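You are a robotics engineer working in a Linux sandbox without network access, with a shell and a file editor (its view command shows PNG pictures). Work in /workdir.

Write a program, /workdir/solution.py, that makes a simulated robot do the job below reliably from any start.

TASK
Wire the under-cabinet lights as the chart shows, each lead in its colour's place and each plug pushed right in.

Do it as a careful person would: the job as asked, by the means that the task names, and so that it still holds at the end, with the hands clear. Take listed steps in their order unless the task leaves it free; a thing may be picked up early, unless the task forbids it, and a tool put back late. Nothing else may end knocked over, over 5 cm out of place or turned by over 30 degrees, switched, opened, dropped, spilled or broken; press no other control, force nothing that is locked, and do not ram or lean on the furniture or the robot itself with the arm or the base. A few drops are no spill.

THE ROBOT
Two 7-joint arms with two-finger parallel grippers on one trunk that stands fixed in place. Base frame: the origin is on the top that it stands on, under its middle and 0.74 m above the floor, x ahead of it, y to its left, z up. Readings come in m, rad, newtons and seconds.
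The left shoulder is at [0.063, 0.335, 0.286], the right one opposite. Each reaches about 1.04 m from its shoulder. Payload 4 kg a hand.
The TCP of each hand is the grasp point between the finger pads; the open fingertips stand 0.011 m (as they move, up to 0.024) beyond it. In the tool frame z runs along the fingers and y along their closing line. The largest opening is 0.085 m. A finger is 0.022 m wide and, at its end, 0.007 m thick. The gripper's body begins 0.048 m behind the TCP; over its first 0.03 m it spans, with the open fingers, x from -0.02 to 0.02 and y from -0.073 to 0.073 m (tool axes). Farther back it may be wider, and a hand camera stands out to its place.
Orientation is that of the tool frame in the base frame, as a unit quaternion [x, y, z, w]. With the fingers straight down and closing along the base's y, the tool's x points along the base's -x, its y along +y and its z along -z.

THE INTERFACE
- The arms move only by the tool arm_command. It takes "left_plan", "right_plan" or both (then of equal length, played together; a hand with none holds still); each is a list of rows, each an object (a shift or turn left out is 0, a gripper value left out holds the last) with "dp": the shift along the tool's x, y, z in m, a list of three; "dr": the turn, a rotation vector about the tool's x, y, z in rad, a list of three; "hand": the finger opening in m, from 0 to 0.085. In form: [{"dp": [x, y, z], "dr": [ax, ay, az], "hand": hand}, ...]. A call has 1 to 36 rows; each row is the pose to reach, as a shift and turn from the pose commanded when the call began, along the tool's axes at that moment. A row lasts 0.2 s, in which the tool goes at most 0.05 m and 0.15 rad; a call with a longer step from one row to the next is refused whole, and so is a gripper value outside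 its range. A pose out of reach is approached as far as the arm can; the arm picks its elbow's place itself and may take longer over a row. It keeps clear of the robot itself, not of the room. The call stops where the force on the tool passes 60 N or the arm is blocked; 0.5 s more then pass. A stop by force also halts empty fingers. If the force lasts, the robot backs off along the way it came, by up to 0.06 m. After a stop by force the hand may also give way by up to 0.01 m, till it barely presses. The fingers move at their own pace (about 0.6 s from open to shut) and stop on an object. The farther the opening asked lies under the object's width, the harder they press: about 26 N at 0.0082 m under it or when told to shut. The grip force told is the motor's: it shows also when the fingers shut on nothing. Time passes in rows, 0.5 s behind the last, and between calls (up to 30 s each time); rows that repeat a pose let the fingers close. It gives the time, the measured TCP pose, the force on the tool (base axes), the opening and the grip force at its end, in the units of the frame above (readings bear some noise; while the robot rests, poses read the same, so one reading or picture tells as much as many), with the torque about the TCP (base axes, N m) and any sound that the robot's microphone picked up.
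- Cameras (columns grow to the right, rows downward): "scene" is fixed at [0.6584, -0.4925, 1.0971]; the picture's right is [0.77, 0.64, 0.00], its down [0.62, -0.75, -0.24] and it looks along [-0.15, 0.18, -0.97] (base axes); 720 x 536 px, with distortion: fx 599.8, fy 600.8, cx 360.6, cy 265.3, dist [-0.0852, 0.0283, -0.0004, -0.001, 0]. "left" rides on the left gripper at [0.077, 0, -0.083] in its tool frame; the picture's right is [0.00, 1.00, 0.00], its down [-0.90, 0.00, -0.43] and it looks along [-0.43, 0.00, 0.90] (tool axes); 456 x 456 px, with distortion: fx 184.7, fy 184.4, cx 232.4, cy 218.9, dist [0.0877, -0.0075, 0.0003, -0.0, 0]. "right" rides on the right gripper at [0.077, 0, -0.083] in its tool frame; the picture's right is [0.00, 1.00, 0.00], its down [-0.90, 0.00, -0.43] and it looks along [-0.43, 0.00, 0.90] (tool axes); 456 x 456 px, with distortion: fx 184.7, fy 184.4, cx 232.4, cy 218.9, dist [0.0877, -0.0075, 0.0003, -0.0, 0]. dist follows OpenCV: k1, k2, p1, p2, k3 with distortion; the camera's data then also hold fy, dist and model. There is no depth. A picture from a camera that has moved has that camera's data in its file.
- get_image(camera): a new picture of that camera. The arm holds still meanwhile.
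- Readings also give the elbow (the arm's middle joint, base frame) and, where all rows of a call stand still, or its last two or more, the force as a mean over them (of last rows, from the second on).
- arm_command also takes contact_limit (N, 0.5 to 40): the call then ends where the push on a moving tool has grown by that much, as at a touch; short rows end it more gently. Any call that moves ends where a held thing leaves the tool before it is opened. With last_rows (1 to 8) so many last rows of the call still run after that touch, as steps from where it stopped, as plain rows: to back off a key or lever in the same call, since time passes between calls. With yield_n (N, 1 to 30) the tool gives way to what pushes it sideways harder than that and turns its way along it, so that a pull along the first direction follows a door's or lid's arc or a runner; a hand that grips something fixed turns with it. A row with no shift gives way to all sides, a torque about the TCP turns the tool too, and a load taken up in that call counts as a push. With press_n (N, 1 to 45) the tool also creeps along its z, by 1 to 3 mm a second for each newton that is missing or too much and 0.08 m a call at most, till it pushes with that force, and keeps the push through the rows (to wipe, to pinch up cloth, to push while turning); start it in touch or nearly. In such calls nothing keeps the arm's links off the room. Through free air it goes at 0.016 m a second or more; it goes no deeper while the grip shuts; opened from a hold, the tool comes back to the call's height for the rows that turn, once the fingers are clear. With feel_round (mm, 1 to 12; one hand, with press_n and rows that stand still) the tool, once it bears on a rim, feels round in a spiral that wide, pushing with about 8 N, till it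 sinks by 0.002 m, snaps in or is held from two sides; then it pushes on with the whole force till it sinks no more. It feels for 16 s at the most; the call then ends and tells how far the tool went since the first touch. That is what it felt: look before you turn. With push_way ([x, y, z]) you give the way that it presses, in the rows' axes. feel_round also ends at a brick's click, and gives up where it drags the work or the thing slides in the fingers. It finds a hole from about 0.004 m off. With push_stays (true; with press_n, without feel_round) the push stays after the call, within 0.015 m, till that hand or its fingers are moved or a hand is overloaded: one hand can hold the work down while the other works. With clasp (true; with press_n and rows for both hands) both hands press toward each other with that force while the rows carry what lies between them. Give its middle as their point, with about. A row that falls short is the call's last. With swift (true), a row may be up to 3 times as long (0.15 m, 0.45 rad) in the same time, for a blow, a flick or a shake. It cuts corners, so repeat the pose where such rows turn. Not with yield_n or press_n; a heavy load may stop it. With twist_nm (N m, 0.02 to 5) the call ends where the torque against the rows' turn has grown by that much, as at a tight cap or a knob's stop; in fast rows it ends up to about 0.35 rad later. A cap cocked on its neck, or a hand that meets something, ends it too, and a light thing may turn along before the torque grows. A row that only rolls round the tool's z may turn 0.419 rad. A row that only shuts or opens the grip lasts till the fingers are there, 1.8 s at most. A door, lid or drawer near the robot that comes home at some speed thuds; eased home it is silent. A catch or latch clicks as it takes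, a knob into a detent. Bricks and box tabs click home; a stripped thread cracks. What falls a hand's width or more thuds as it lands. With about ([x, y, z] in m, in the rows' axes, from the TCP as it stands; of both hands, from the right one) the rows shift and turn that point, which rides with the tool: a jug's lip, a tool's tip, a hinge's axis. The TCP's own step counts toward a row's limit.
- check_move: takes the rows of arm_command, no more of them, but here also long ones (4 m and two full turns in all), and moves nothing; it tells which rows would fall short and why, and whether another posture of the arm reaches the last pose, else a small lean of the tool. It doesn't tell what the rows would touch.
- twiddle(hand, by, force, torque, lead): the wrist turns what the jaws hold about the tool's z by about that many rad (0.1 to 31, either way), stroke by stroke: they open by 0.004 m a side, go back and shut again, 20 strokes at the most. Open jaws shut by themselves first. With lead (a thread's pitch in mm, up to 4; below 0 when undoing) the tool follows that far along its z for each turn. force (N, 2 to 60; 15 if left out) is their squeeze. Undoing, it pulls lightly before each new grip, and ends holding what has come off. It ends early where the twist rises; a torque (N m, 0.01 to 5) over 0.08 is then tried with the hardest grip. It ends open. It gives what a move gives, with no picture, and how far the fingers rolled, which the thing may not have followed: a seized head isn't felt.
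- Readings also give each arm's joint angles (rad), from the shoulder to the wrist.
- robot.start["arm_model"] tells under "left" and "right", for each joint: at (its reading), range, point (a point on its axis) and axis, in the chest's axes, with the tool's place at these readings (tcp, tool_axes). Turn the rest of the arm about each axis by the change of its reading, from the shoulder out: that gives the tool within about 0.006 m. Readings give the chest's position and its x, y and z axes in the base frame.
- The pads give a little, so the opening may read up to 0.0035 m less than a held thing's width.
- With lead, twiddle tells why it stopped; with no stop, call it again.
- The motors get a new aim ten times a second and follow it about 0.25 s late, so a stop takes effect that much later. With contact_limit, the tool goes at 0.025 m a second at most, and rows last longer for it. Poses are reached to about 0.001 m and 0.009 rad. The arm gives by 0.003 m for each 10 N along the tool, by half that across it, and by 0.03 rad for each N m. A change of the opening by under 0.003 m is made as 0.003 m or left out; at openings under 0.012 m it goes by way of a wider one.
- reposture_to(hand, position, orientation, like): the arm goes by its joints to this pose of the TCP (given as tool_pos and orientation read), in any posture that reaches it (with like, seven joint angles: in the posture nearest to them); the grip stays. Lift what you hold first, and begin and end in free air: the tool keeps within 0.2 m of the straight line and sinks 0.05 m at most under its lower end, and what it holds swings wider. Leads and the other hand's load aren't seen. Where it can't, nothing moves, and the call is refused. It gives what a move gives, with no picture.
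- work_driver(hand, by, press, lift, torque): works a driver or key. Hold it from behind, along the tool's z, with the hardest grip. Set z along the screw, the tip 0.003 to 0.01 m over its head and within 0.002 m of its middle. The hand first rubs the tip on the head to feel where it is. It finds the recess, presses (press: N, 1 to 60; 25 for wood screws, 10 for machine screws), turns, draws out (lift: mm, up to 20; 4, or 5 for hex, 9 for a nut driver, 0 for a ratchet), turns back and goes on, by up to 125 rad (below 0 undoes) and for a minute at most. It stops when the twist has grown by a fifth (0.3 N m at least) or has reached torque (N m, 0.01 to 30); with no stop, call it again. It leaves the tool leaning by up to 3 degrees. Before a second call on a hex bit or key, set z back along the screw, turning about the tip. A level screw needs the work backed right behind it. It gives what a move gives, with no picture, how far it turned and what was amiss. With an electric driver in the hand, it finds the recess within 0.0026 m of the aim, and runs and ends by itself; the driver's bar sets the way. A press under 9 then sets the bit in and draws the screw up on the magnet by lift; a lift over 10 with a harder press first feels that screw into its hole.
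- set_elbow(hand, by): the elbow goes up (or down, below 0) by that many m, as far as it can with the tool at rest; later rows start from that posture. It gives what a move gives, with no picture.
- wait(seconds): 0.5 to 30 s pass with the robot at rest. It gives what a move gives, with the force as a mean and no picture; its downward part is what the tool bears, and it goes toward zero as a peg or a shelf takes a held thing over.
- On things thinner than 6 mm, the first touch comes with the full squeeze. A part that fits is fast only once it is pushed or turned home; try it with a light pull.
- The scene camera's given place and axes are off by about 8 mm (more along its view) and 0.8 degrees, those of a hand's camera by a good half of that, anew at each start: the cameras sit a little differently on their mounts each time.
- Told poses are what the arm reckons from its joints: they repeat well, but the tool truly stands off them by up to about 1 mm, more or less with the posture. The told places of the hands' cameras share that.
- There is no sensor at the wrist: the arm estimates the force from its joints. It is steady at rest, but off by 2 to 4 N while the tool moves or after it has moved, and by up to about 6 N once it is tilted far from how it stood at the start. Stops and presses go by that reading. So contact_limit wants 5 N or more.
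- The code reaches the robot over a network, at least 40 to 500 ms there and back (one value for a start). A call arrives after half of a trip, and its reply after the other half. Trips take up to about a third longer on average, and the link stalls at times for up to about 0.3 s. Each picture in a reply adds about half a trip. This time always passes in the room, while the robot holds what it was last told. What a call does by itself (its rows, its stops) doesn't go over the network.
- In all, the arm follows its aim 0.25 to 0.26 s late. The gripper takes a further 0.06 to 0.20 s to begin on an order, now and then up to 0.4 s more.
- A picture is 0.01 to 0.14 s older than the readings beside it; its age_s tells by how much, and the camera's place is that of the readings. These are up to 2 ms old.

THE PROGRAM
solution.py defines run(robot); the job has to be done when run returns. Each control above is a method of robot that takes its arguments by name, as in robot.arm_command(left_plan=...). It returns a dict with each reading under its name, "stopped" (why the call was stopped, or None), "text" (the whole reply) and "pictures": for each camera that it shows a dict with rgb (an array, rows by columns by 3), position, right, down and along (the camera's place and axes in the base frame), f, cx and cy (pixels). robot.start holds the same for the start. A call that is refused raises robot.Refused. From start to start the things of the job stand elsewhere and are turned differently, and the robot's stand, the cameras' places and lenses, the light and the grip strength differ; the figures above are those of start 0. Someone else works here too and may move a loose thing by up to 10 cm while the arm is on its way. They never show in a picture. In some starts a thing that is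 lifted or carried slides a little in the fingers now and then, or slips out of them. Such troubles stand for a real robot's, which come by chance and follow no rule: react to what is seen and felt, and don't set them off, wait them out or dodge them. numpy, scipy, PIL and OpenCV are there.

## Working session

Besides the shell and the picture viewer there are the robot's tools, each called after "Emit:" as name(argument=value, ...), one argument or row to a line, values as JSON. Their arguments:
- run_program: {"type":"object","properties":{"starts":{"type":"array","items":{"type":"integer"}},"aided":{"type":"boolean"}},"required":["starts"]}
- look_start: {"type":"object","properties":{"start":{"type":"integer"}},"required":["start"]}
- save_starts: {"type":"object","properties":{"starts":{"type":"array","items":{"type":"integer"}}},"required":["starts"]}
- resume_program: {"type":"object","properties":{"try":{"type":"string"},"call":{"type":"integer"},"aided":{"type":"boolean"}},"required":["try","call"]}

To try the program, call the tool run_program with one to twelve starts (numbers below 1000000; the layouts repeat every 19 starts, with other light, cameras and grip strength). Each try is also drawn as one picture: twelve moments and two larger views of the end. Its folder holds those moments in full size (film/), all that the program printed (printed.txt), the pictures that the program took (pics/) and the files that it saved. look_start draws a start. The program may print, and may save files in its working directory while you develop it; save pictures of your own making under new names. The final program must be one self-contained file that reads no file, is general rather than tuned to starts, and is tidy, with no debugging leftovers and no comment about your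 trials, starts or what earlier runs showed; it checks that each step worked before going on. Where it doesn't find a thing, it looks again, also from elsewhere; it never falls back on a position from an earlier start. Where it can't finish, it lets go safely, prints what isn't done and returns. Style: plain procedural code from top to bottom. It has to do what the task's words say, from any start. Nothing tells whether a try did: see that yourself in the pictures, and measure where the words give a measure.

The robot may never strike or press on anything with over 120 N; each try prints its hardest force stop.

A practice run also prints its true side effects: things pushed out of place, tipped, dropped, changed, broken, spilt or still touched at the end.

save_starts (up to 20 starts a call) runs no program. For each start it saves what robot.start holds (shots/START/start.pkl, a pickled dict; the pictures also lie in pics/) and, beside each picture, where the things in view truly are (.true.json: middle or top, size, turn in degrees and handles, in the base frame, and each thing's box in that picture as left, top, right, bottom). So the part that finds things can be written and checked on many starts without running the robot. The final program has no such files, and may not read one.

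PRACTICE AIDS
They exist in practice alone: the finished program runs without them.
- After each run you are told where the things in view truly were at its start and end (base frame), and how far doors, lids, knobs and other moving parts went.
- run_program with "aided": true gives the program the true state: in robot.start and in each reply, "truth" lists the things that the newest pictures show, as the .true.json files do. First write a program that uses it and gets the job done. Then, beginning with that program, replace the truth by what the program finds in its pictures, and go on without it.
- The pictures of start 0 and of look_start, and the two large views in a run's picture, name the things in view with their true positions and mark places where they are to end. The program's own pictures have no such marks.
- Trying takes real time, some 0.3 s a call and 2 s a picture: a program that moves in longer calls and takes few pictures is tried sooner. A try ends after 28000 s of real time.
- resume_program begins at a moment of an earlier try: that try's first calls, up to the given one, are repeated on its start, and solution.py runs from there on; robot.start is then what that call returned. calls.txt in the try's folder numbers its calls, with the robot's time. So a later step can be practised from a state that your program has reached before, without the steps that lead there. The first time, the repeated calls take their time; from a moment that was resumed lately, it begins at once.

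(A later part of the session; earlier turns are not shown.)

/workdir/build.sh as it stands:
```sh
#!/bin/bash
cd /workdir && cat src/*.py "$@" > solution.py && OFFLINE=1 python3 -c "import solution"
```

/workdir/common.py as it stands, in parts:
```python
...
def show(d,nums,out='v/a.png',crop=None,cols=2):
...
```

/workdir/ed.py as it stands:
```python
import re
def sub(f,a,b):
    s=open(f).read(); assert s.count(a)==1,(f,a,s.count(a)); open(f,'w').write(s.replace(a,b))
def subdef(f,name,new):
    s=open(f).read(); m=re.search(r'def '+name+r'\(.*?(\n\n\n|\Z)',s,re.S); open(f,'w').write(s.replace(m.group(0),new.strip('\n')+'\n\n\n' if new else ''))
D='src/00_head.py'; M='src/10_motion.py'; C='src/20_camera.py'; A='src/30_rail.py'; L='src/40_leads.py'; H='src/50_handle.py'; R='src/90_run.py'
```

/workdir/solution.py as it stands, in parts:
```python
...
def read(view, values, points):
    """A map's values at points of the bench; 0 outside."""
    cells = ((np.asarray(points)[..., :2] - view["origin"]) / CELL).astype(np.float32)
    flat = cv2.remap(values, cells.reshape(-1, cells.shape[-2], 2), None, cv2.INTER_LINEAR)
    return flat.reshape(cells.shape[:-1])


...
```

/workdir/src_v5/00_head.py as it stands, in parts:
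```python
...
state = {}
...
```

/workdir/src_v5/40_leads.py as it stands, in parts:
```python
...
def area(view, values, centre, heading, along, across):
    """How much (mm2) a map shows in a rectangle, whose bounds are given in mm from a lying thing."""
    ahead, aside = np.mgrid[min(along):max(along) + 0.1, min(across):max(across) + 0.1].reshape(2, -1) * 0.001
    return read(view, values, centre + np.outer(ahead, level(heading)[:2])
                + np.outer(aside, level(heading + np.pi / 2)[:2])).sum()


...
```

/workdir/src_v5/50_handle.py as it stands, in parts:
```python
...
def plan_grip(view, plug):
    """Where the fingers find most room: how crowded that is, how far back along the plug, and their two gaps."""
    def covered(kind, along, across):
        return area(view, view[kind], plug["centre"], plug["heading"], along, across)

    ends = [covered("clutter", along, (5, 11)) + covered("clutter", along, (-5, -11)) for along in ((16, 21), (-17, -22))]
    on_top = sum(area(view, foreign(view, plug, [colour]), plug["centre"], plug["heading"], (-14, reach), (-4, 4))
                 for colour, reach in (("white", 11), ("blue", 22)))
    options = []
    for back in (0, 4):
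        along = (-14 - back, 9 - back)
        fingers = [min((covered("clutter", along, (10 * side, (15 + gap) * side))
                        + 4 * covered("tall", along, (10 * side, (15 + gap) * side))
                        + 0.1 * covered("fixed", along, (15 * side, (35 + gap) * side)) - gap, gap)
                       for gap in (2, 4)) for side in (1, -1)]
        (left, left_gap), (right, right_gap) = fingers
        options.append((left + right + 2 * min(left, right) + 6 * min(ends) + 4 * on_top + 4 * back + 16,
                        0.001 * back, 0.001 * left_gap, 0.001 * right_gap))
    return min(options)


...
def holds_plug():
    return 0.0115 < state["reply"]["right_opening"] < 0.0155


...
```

```bash
cd /workdir && python3 - <<'EOF'
from ed import *
sub(H,'''                 for colour, reach in (("white", 11), ("blue", 22)))
''','''                 for colour, reach in (("white", 11), ("blue", 22)))
    on_top += 1.5 * area(state["view"], state["view"]["wired"], plug["centre"], plug["heading"], (-12, 12), (-5, 5))
''')
sub(H,'''    return 0.0115 < state["reply"]["right_opening"] < 0.0155
''','''    return 0.0115 < state["reply"]["right_opening"] < 0.0155 and state["reply"]["right_grip_force"] > 5
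''')
EOF
sed -n 268,600p runs/027_start92/log.txt | grep -v "survey\|look_closely\|let_go\|look_at_sock" | sed 's/stops so far: 1, the hardest at 60 N//' | cut -c1-200 | head -120
python3 -c "
from common import *
show('027_start92',[26,27,28,29,30,31,32,33,34,35,36,37],crop=(250,900))
"
```

```text
LEADS 26 white 1 []  4.6s
STRAY 70 11.8s
LEADS 27 white 1 []  5.8s
PULL 28 ([560.9, -233.1, 24.0], [52.0, -30.0, -0.0])
  #308 t=695 come_down [560.8, -233.8, 71.1] F [-1.1, -0.6, 0.2] o 0.0145 0.1 q3 0.183 
  #309 t=698 come_down [560.6, -233.5, 24.1] F [-1.9, 0.0, 5.3] o 0.0145 0.0 q3 0.164 
  #310 t=699 come_down [560.6, -233.4, 24.1] F [-0.2, 0.2, 0.7] o 0.0145 0.0 q3 0.164 
  #311 t=700 pull_cable [560.5, -233.2, 24.9] F [-0.4, 0.4, 0.1] o 0.0145 0.1 q3 0.164 
  #312 t=700 pull_cable [560.5, -233.2, 24.9] F [-0.5, 0.4, 0.0] o 0.0023 26.4 q3 0.164 
  #313 t=704 pull_cable [612.2, -264.3, 29.3] F [-1.2, 0.6, 0.0] o 0.0023 26.8 q3 0.162 
LEADS 29 white 1 []  5.3s
PULL 30 ([617.1, -263.0, 24.0], [86.9, -23.3, -0.0])
  #322 t=725 come_down [616.6, -263.2, 71.6] F [0.2, 0.1, -1.2] o 0.0145 0.0 q3 0.038 
  #323 t=728 come_down [617.2, -263.7, 24.0] F [-2.6, 0.0, 5.9] o 0.0145 0.1 q3 0.035 
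  #324 t=729 come_down [617.2, -263.7, 24.0] F [-1.1, 0.2, 2.5] o 0.0145 0.1 q3 0.033 
  #325 t=729 pull_cable [617.0, -263.7, 24.9] F [-0.5, -0.1, -1.3] o 0.0145 0.0 q3 0.033 
  #326 t=731 pull_cable [617.0, -263.7, 25.0] F [-0.4, -0.1, -1.1] o 0.0029 26.9 q3 0.033 
  #327 t=735 pull_cable [703.6, -288.0, 38.4] F [-1.3, 1.5, -0.7] o 0.0029 27.0 q3 0.031 
  #328 t=736 pull_cable [703.9, -287.4, 29.0] F [-0.9, 0.3, 0.1] o 0.0029 27.0 q3 0.031 
LEADS 31 white 1 []  5.6s
CLOSE 32 0.93 c11/12 [0.0, 2.0, 4.0] [818.0, -217.3] 29 [-0.2, -1.2]
  #341 t=759 come_down [811.7, -223.9, 77.4] F [-0.1, 1.0, -1.5] o 0.02 0.0 q3 0.014 
  #342 t=761 come_down [810.9, -223.6, 27.4] F [-0.8, 0.9, -0.2] o 0.02 0.2 q3 0.007 
  #343 t=762 pick_up [810.9, -223.6, 27.5] F [-0.8, 0.9, -0.4] o 0.0136 26.8 q3 0.009 
  #344 t=765 pick_up [810.9, -223.8, 78.7] F [-1.9, 0.2, -1.5] o 0.0136 27.2 q3 0.01 
PICK light 3 ([180.0, 15.0, 0.0], [2.9, -0.0, 22.0])
  #345 t=767 put_down [810.9, -240.6, 78.2] F [-1.8, 1.6, -0.3] o 0.0136 27.2 q3 0.003 
  #346 t=773 put_down [750.2, -320.2, 28.7] F [-0.6, 0.6, -0.3] o 0.0136 26.8 q3 -0.024 
PUTDOWN
LEADS 33 white 1 []  5.5s
CLOSE 34 0.92 c0/0 [0.0, 4.0, 4.0] [775.7, -311.7] 19 [0.7, 0.8]
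  #359 t=796 come_down [772.4, -312.5, 76.2] F [-1.5, 1.6, 0.4] o 0.0235 0.0 q3 0.065 
  #360 t=799 come_down [771.7, -313.3, 25.8] F [0.2, 0.1, 0.5] o 0.0235 0.1 q3 0.061 
  #361 t=800 pick_up [771.7, -313.5, 26.3] F [-0.8, 0.9, 0.4] o 0.0136 26.9 q3 0.059 
  #362 t=803 pick_up [771.3, -314.6, 77.3] F [-0.2, 0.2, -1.3] o 0.0136 26.6 q3 0.059 
PICK light 3 ([180.0, 5.0, 0.0], [3.6, -0.0, 19.7])
  #363 t=809 carry [855.8, -231.6, 48.2] F [-0.6, 1.3, -0.5] o 0.0136 26.8 q3 -0.143 
  #364 t=811 push_in [856.0, -220.1, 49.4] F [-1.4, 0.7, -0.4] o 0.0136 27.4 q3 -0.138 
  #365 t=826 push_in [854.8, -208.7, 52.4] F [-0.6, -2.8, 0.9] o 0.0136 26.8 q3 -0.026 the right tool went since the first touch: [-0.0021, 0.0024, 0.0024]  stopped in row 8 (right hand): it sank and 
  #366 t=828 rock_home [854.7, -207.1, 52.8] F [-8.0, -22.7, 3.6] o 0.0136 26.7 q3 0.0 
  #367 t=831 rock_home [854.3, -208.8, 50.6] F [-4.5, -24.8, 2.3] o 0.0136 26.8 q3 -0.063 
  #368 t=833 rock_home [854.2, -209.9, 47.4] F [-5.3, -24.9, 0.0] o 0.0136 26.6 q3 -0.15 
  #369 t=835 rock_home [854.3, -210.7, 44.6] F [-2.1, -24.9, 0.7] o 0.0136 26.9 q3 -0.237 
  #370 t=837 rock_home [854.3, -207.4, 50.1] F [-0.5, -23.2, -1.9] o 0.0136 26.9 q3 -0.073 
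  #371 t=839 rock_home [854.6, -203.3, 54.6] F [2.7, -23.5, 0.1] o 0.0136 26.3 q3 0.072 
  #372 t=842 rock_home [854.7, -201.1, 56.5] F [-2.0, -24.0, 0.9] o 0.0136 27.0 q3 0.129 
  #373 t=843 ease_off [854.5, -202.7, 55.9] F [4.6, -4.0, -2.5] o 0.0136 26.7 q3 0.106 
PUSH light 3 False [864.1, -185.9, 31.0]
SOCKETS {'light 1': -0.7, 'light 2': -1.4, 'light 3': inf, 'splitter IN': -0.9, 'splitter 1': -1.5, 'splitter 2': -1.4, 'driver OUT': -1.3, 'dimmer IN': -1.3, 'dimmer OUT': -0.9} seated 8 pops 0 {'lig
  #384 t=860 come_down [771.9, -217.7, 110.5] F [-1.0, -0.1, -0.1] o 0.0235 0.1 q3 0.569 
  #385 t=862 come_down [858.4, -204.7, 93.6] F [-0.8, -1.0, 1.2] o 0.0235 0.1 q3 0.674 
  #386 t=865 come_down [858.8, -204.9, 42.6] F [-1.3, 0.6, 0.0] o 0.0235 0.1 q3 0.682 
  #387 t=866 grip_seated [858.6, -204.9, 43.8] F [-1.7, -0.4, 0.2] o 0.0 21.5 q3 0.684 
RESEAT light 3 inf False True False
LEADS 35 white 1 []  5.5s
LEADS 36 white 1 []  5.2s
PULL 37 ([721.1, -223.9, 24.0], [4.7, -59.8, -0.0])
  #407 t=905 come_down [727.7, -229.9, 97.5] F [0.4, -1.3, 0.3] o 0.0148 0.1 q3 0.548 
  #408 t=906 come_down [722.5, -224.1, 72.5] F [0.2, 0.0, 0.4] o 0.0148 0.0 q3 0.559 
  #409 t=909 come_down [721.6, -223.4, 27.7] F [-0.1, 1.3, 1.7] o 0.0148 0.1 q3 0.539  stopped in row 11 (right hand): the force on the tool changed by as much as was asked; the
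  #410 t=910 pull_cable [721.1, -223.8, 28.2] F [0.5, 1.0, 1.5] o 0.0151 0.2 q3 0.541 
  #411 t=911 pull_cable [721.1, -223.8, 28.2] F [0.0, 0.5, 0.8] o 0.0 21.2 q3 0.543 
LEADS 38 white 1 []  5.0s
PULL 39 ([822.5, -296.5, 26.0], [-59.1, 10.4, -0.0])
  #421 t=935 come_down [823.5, -297.4, 72.8] F [-1.2, -0.4, 0.8] o 0.0148 0.0 q3 -0.061 
  #422 t=938 come_down [824.1, -297.4, 26.1] F [-3.2, -1.0, 5.5] o 0.0151 0.0 q3 -0.059 
  #423 t=938 come_down [824.0, -297.5, 26.2] F [-0.5, -0.6, 3.4] o 0.0148 0.1 q3 -0.059 
  #424 t=939 pull_cable [824.2, -297.6, 26.0] F [-0.8, -0.1, 1.2] o 0.0151 0.0 q3 -0.059 
  #425 t=940 pull_cable [824.2, -298.5, 26.2] F [-0.9, -1.2, 0.5] o 0.0029 26.8 q3 -0.059 
  #426 t=944 pull_cable [766.0, -287.7, 30.6] F [-1.3, -1.0, 1.2] o 0.0029 27.4 q3 -0.051 
LEADS 40 white 1 []  5.7s
CLOSE 41 0.93 c0/0 [0.0, 4.0, 4.0] [850.7, -235.4] 22 [-1.4, -1.4]
  #439 t=968 come_down [837.5, -241.3, 75.3] F [-1.0, 1.1, 0.5] o 0.0209 0.1 q3 0.148 
  #440 t=971 come_down [840.1, -240.8, 28.0] F [-0.2, 0.3, -0.1] o 0.0209 0.0 q3 0.134 
  #441 t=972 pick_up [839.9, -239.9, 28.0] F [-0.3, 1.3, 0.7] o 0.0139 26.5 q3 0.138 
  #442 t=975 pick_up [840.1, -239.5, 79.5] F [0.3, 0.6, -0.6] o 0.0139 27.2 q3 0.145 
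PICK light 3 ([180.0, 20.0, 0.0], [2.0, 0.0, 23.1])
  #443 t=982 put_down [759.8, -329.8, 29.9] F [-1.0, 0.1, -0.6] o 0.0139 26.8 q3 0.058 
PUTDOWN
LEADS 42 white 1 []  4.8s
CLOSE 43 0.92 c0/0 [0.0, 4.0, 4.0] [768.0, -325.7] 10 [1.4, 1.2]
  #456 t=1004 come_down [764.9, -324.4, 76.6] F [-0.1, 0.0, 0.2] o 0.0235 0.1 q3 0.209 
  #457 t=1007 come_down [765.2, -324.9, 26.7] F [-0.1, 0.0, 1.1] o 0.0235 0.0 q3 0.232 
  #458 t=1008 pick_up [765.2, -324.9, 26.9] F [0.2, -0.1, 2.0] o 0.0139 27.0 q3 0.23 
  #459 t=1011 pick_up [765.2, -324.8, 78.6] F [-1.8, -0.3, -0.7] o 0.0139 26.7 q3 0.234 
PICK light 3 ([180.0, 5.0, 0.0], [2.5, 0.0, 20.2])
  #460 t=1018 carry [856.6, -229.6, 49.1] F [0.1, -0.1, 0.1] o 0.0136 27.3 q3 -0.066 
  #461 t=1019 push_in [855.9, -218.3, 49.6] F [0.0, -0.5, -0.1] o 0.0136 26.6 q3 -0.061 
  #462 t=1037 push_in [857.0, -208.9, 51.8] F [-14.8, -9.0, -2.3] o 0.0136 26.6 q3 -0.035 the right tool went since the first touch: [0.0003, 0.0014, 0.001] 
  #463 t=1039 rock_home [856.5, -208.1, 52.2] F [-14.9, -23.8, -2.5] o 0.0136 27.0 q3 -0.012 
  #464 t=1041 rock_home [856.4, -208.5, 49.3] F [-10.7, -23.9, -3.8] o 0.0139 26.9 q3 -0.091 
  #465 t=1043 rock_home [856.5, -205.1, 46.7] F [-8.2, -23.8, -4.0] o 0.0139 26.8 q3 -0.176 heard: snap 
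  #466 t=1045 ease_off [856.8, -205.5, 46.0] F [-2.5, -3.8, -7.2] o 0.0139 27.0 q3 -0.208 
PUSH light 3 True [864.1, -185.9, 31.0]
LEADS 44 white 1 ['light 3']  5.7s
LEADS 45 white 1 ['light 3']  5.5s
PULL 46 ([786.3, -241.8, 25.5], [-44.7, -100.5, -0.0])
  #485 t=1081 come_down [787.5, -243.1, 71.6] F [-2.1, 1.2, 0.8] o 0.0148 0.0 q3 0.34 
  #486 t=1084 come_down [787.1, -240.8, 25.7] F [-0.2, 0.9, 2.5] o 0.0145 0.1 q3 0.328 
  #487 t=1084 come_down [786.2, -241.5, 25.7] F [0.0, 1.7, 1.2] o 0.0145 0.1 q3 0.328 
  #488 t=1085 pull_cable [785.9, -241.5, 26.5] F [-1.0, 0.9, 0.4] o 0.0148 0.0 q3 0.328 
  #489 t=1086 pull_cable [786.0, -241.4, 27.7] F [-1.7, 0.1, 0.3] o 0.0023 26.9 q3 0.328 
  #490 t=1091 pull_cable [749.0, -324.5, 42.4] F [-0.4, 0.8, 0.8] o 0.0023 26.9 q3 0.307 
  #491 t=1093 pull_cable [742.2, -341.8, 31.3] F [0.9, 1.2, 1.9] o 0.0023 26.8 q3 0.3 
LEADS 47 white 1 ['light 3']  4.9s
PULL 48 ([737.4, -224.0, 24.0], [-18.6, -57.1, -0.0])
  #500 t=1116 come_down [737.9, -223.4, 93.1] F [0.2, 0.8, 0.6] o 0.0145 0.1 q3 0.337 
  #501 t=1117 come_down [738.1, -224.0, 71.9] F [-0.8, 0.8, -0.1] o 0.0145 0.1 q3 0.333 
  #502 t=1120 come_down [737.4, -223.7, 24.2] F [-1.9, -0.4, 5.5] o 0.0145 0.0 q3 0.325 
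  #503 t=1120 come_down [737.2, -223.6, 24.2] F [-0.1, 0.3, 1.8] o 0.0145 0.1 q3 0.325 
  #504 t=1121 pull_cable [737.2, -223.8, 25.8] F [0.6, 0.2, 1.6] o 0.0145 0.0 q3 0.325 
  #505 t=1122 pull_cable [737.1, -223.8, 25.8] F [0.5, 0.0, 1.3] o 0.002 26.6 q3 0.325 
  #506 t=1126 pull_cable [718.6, -280.2, 29.6] F [-0.6, 0.4, 0.5] o 0.002 26.7 q3 0.316 
LEADS 49 white 1 ['light 3'] 9(0.90,0.90) 5.7s
CLOSE 50 0.93 c17/524 [0.0, 2.0, 4.0] [684.5, -234.1] 104 [-0.2, -1.4]
  #520 t=1155 come_down [686.2, -238.2, 76.6] F [-1.5, 0.0, -0.2] o 0.02 0.1 q3 0.372 
  #521 t=1158 come_down [686.2, -237.7, 26.6] F [-0.9, -0.4, 2.8] o 0.02 0.0 q3 0.358 
  #522 t=1159 pick_up [685.9, -237.8, 26.8] F [-1.3, -0.9, 2.1] o 0.0139 26.7 q3 0.358 
  #523 t=1162 pick_up [686.0, -237.9, 79.5] F [0.1, 1.2, 0.1] o 0.0136 27.1 q3 0.37 
PICK splitter 3 ([0.0, 0.0, 0.0], [-2.6, 0.0, 19.8])
```

View /workdir/v/a.png

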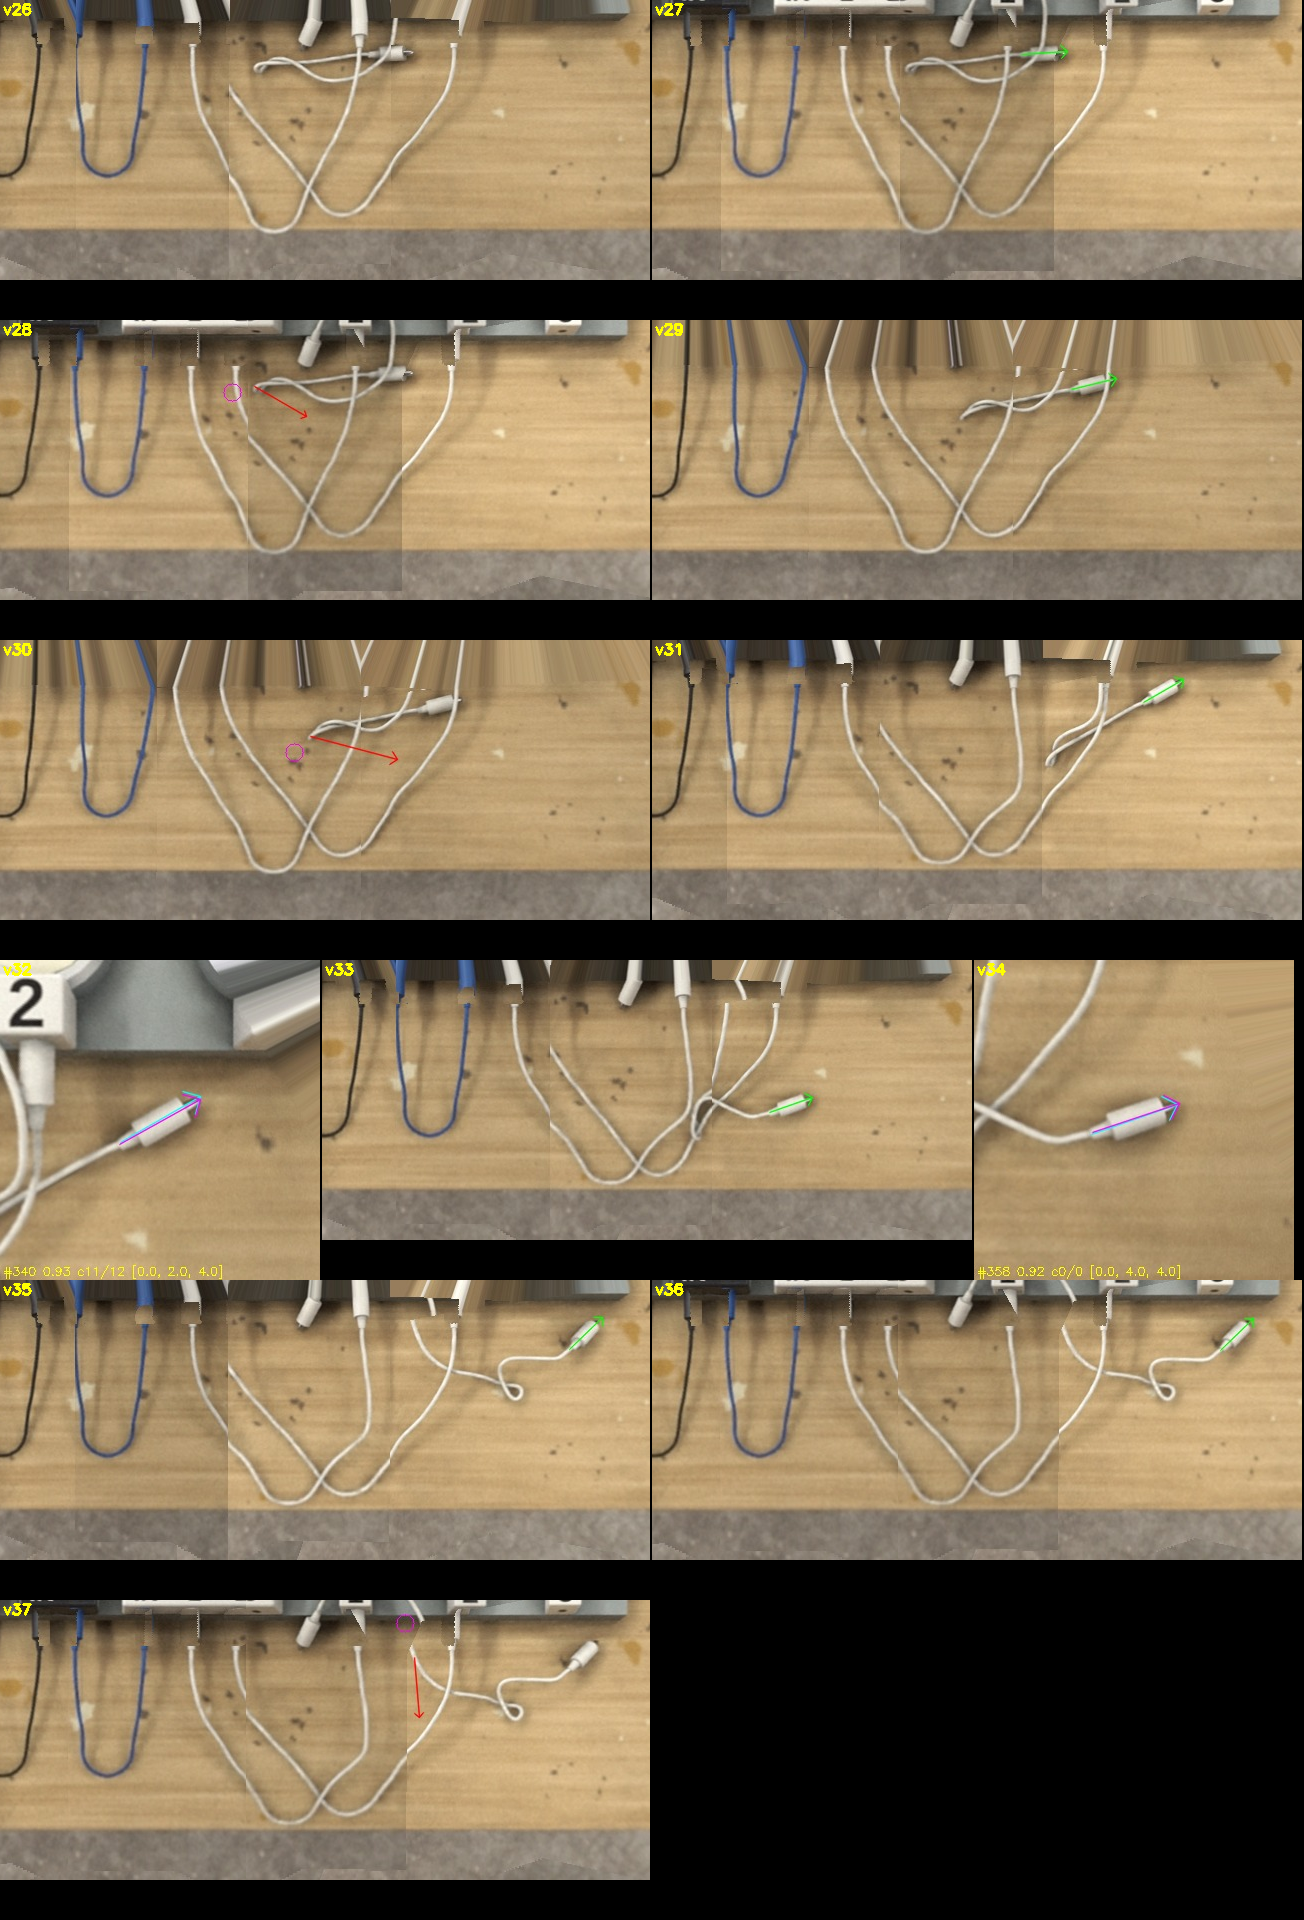

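```bash
cd /workdir && grep -v "^  #" runs/027_start83/log.txt | cut -c1-150 | sed -n 28,100p; python3 -c "
from common import *
show('027_start83',[19,20,21,22,23,24,25,26,27,28,29,30,31],crop=(100,600))
"
```

```text
LEADS 14 white 2 ['splitter 2', 'light 2'] 8(0.90,0.90) 6.8s
DOUBT ['splitter 2', 'light 2'] -42.2
LEADS 15 white 1 []  5.6s
LEADS 16 white 1 []  5.3s
PULL 17 ([329.8, -350.9, 24.9], [-34.4, 83.1, -0.0])
LEADS 18 white 1 []  5.5s
PULL 19 ([309.4, -351.4, 24.9], [-14.4, 109.1, -0.0])
LEADS 20 white 1 [] 25(0.80,0.68) 6.0s
CLOSE 21 0.79 c465/501 [4.0, 2.0, 4.0] [373.1, -291.8] -39 [-1.6, 0.6]
PULL 22 ([348.7, -272.8, 24.0], [-18.1, 41.2, -0.0])
LEADS 23 white 1 [] 9(0.93,0.82) 6.4s
CLOSE 24 0.66 c602/159 [0.0, 2.0, 2.0] [386.5, -272.6] -12 [1.3, -0.5]
PULL 25 ([360.0, -266.9, 24.0], [-28.4, -9.7, -0.0])
LEADS 26 white 1 [] 8(0.92,0.84) 7.3s
CLOSE 27 0.65 c481/0 [0.0, 2.0, 2.0] [387.0, -272.7] -12 [0.6, -0.4]
PICK light 1 None
LEADS 28 white 1 [] 9(0.92,0.82) 6.9s
PULL 29 ([321.6, -262.5, 24.9], [-27.7, 11.5, -0.0])
LEADS 30 white 1 [] 13(0.92,0.88) 6.5s
CLOSE 31 0.88 c0/0 [0.0, 4.0, 4.0] [361.5, -261.8] -10 [-2.0, -0.2]
PICK light 1 ([180.0, 0.0, 0.0], [2.7, -0.0, 18.0])
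PUSH light 1 True [663.8, -185.6, 31.0]
LEADS 32 white 1 ['light 1'] 21(0.90,0.64) 5.4s
CLOSE 33 0.62 c962/1355 [0.0, 2.0, 2.0] [406.3, -207.2] 75 [0.7, -1.4]
PULL 34 ([393.5, -256.0, 24.0], [37.8, -46.6, -0.0])
LEADS 35 white 1 ['light 1'] 12(0.90,0.84) 6.6s
CLOSE 36 gone [381.0, -214.7] 100 None
LEADS 37 white 1 ['light 1'] 13(0.90,0.83) 6.7s
PULL 38 ([422.0, -313.9, 24.0], [75.4, -26.7, -0.0])
LEADS 39 white 1 ['light 1'] 10(0.90,0.81) 6.3s
CLOSE 40 0.86 c76/58 [0.0, 4.0, 2.0] [381.4, -301.3] 158 [-1.7, 0.8]
PICK splitter 1 ([0.0, 0.0, 0.0], [-1.7, -0.0, 18.4])
PUSH splitter 1 False [490.8, -185.6, 31.0]
SOCKETS {'light 1': -1.6, 'light 2': -1.5, 'light 3': -1.4, 'splitter IN': -0.9, 'splitter 1': 3.8, 'splitter 2': -1.5, 'splitter 3': -1.5, 'dimmer OU
RESEAT splitter 1 0.003815905690193175 False True True
LEADS 41 black 1 [] 20(0.73,0.69) 3.9s
CLOSE 42 0.74 c639/408 [4.0, 4.0, 2.0] [306.3, -238.9] -11 [0.4, -0.3]
PULL 43 ([274.8, -233.1, 25.5], [5.4, -59.8, -0.0])
LEADS 44 black 1 [] 4(0.94,0.88) 4.4s
CLOSE 45 0.86 c0/0 [0.0, 4.0, 4.0] [307.4, -261.7] 20 [0.2, -0.4]
PICK driver OUT ([180.0, -5.0, 0.0], [2.2, -0.0, 19.4])
PUSH driver OUT True [276.8, -185.7, 31.0]
LEADS 46 black 1 ['driver OUT'] 6(0.90,0.95) 3.8s
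CLOSE 47 0.93 c183/35 [0.0, 4.0, 2.0] [369.9, -274.8] 10 [-0.7, -0.3]
PULL 48 ([345.0, -279.5, 24.0], [-19.3, 23.0, -0.0])
LEADS 49 black 1 ['driver OUT'] 7(0.90,0.91) 4.7s
CLOSE 50 0.89 c0/0 [0.0, 4.0, 4.0] [350.6, -251.5] 16 [-1.4, -0.7]
PICK dimmer IN ([180.0, 0.0, 0.0], [1.1, 0.0, 19.1])
PUSH dimmer IN True [341.8, -185.7, 31.0]
SOCKETS {'light 1': -1.3, 'light 2': -1.0, 'light 3': -1.3, 'splitter IN': -0.7, 'splitter 1': -1.0, 'splitter 2': -1.3, 'splitter 3': -1.2, 'driver O
STEPS +++R+++??f?fccpc+cgcrx|Rdc+cR+|
```

View /workdir/v/a.png

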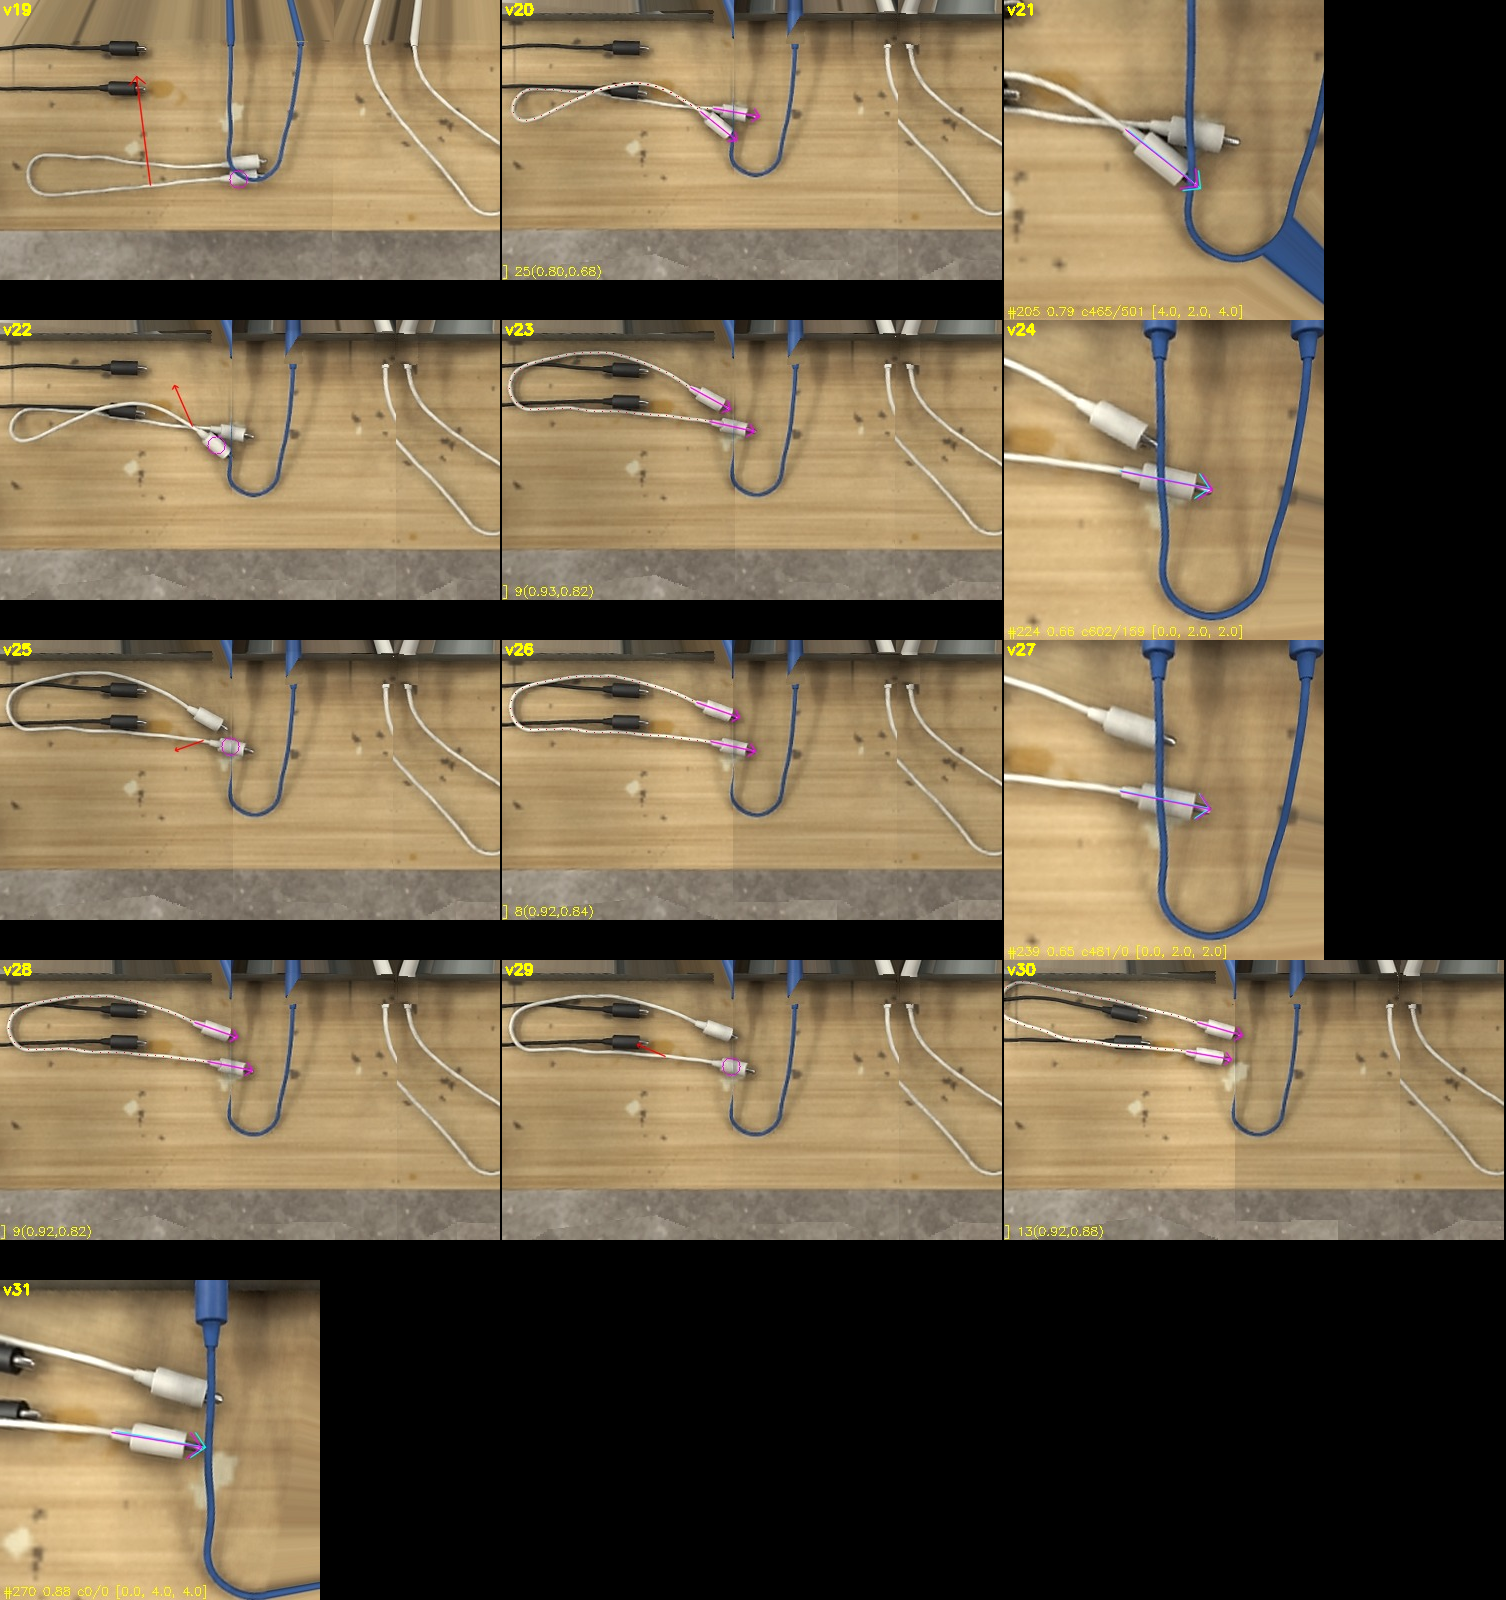

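```bash
cd /workdir && ./build.sh && awk 'length>120{print FILENAME":"FNR": "length}' src/*.py; python3 -m pyflakes solution.py 2>&1 | head; python3 - <<'EOF'
import ast,re,collections
s=open('solution.py').read(); t=ast.parse(s)
names=[n.name for n in t.body if isinstance(n,ast.FunctionDef)]+[x.id for n in t.body if isinstance(n,ast.Assign) for x in n.targets]
used=collections.Counter(n.id for n in ast.walk(t) if isinstance(n,ast.Name) and isinstance(n.ctx,ast.Load))
print('unused',[n for n in names if not used[n]])
for f in [n for n in ast.walk(t) if isinstance(n,ast.FunctionDef)]:
    loads={n.id for n in ast.walk(f) if isinstance(n,ast.Name) and isinstance(n.ctx,ast.Load)}
    stores={n.id for n in ast.walk(f) if isinstance(n,ast.Name) and isinstance(n.ctx,ast.Store)}|{a.arg for a in f.args.args}
    if stores-loads-{'_'}: print(f.name,stores-loads-{'_'})
print('no doc',[n.name for n in t.body if isinstance(n,ast.FunctionDef) and not ast.get_docstring(n)])
EOF
```

```text
src/10_motion.py:56: 121
src/40_leads.py:48: 121
src/40_leads.py:50: 124
src/40_leads.py:112: 122
src/40_leads.py:129: 126
src/40_leads.py:132: 121
src/50_handle.py:64: 124
src/50_handle.py:72: 122
src/50_handle.py:160: 121
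src/50_handle.py:302: 122
src/50_handle.py:400: 121
python3.13: No module named pyflakes
unused ['run']
no doc ['turn', 'unit', 'level', 'wrap', 'pose', 'wrist_from_shoulder', 'heard', 'command', 'set_fingers', 'raise_elbow', 'project', 'without_gripper', 'take_picture', 'hand_picture', 'rail_coordinates', 'socket_place', 'same_body', 'cable_end', 'sockets_of', 'grip_axes', 'holds_plug', 'let_go', 'pin_is_in', 'unplug', 'run']
```

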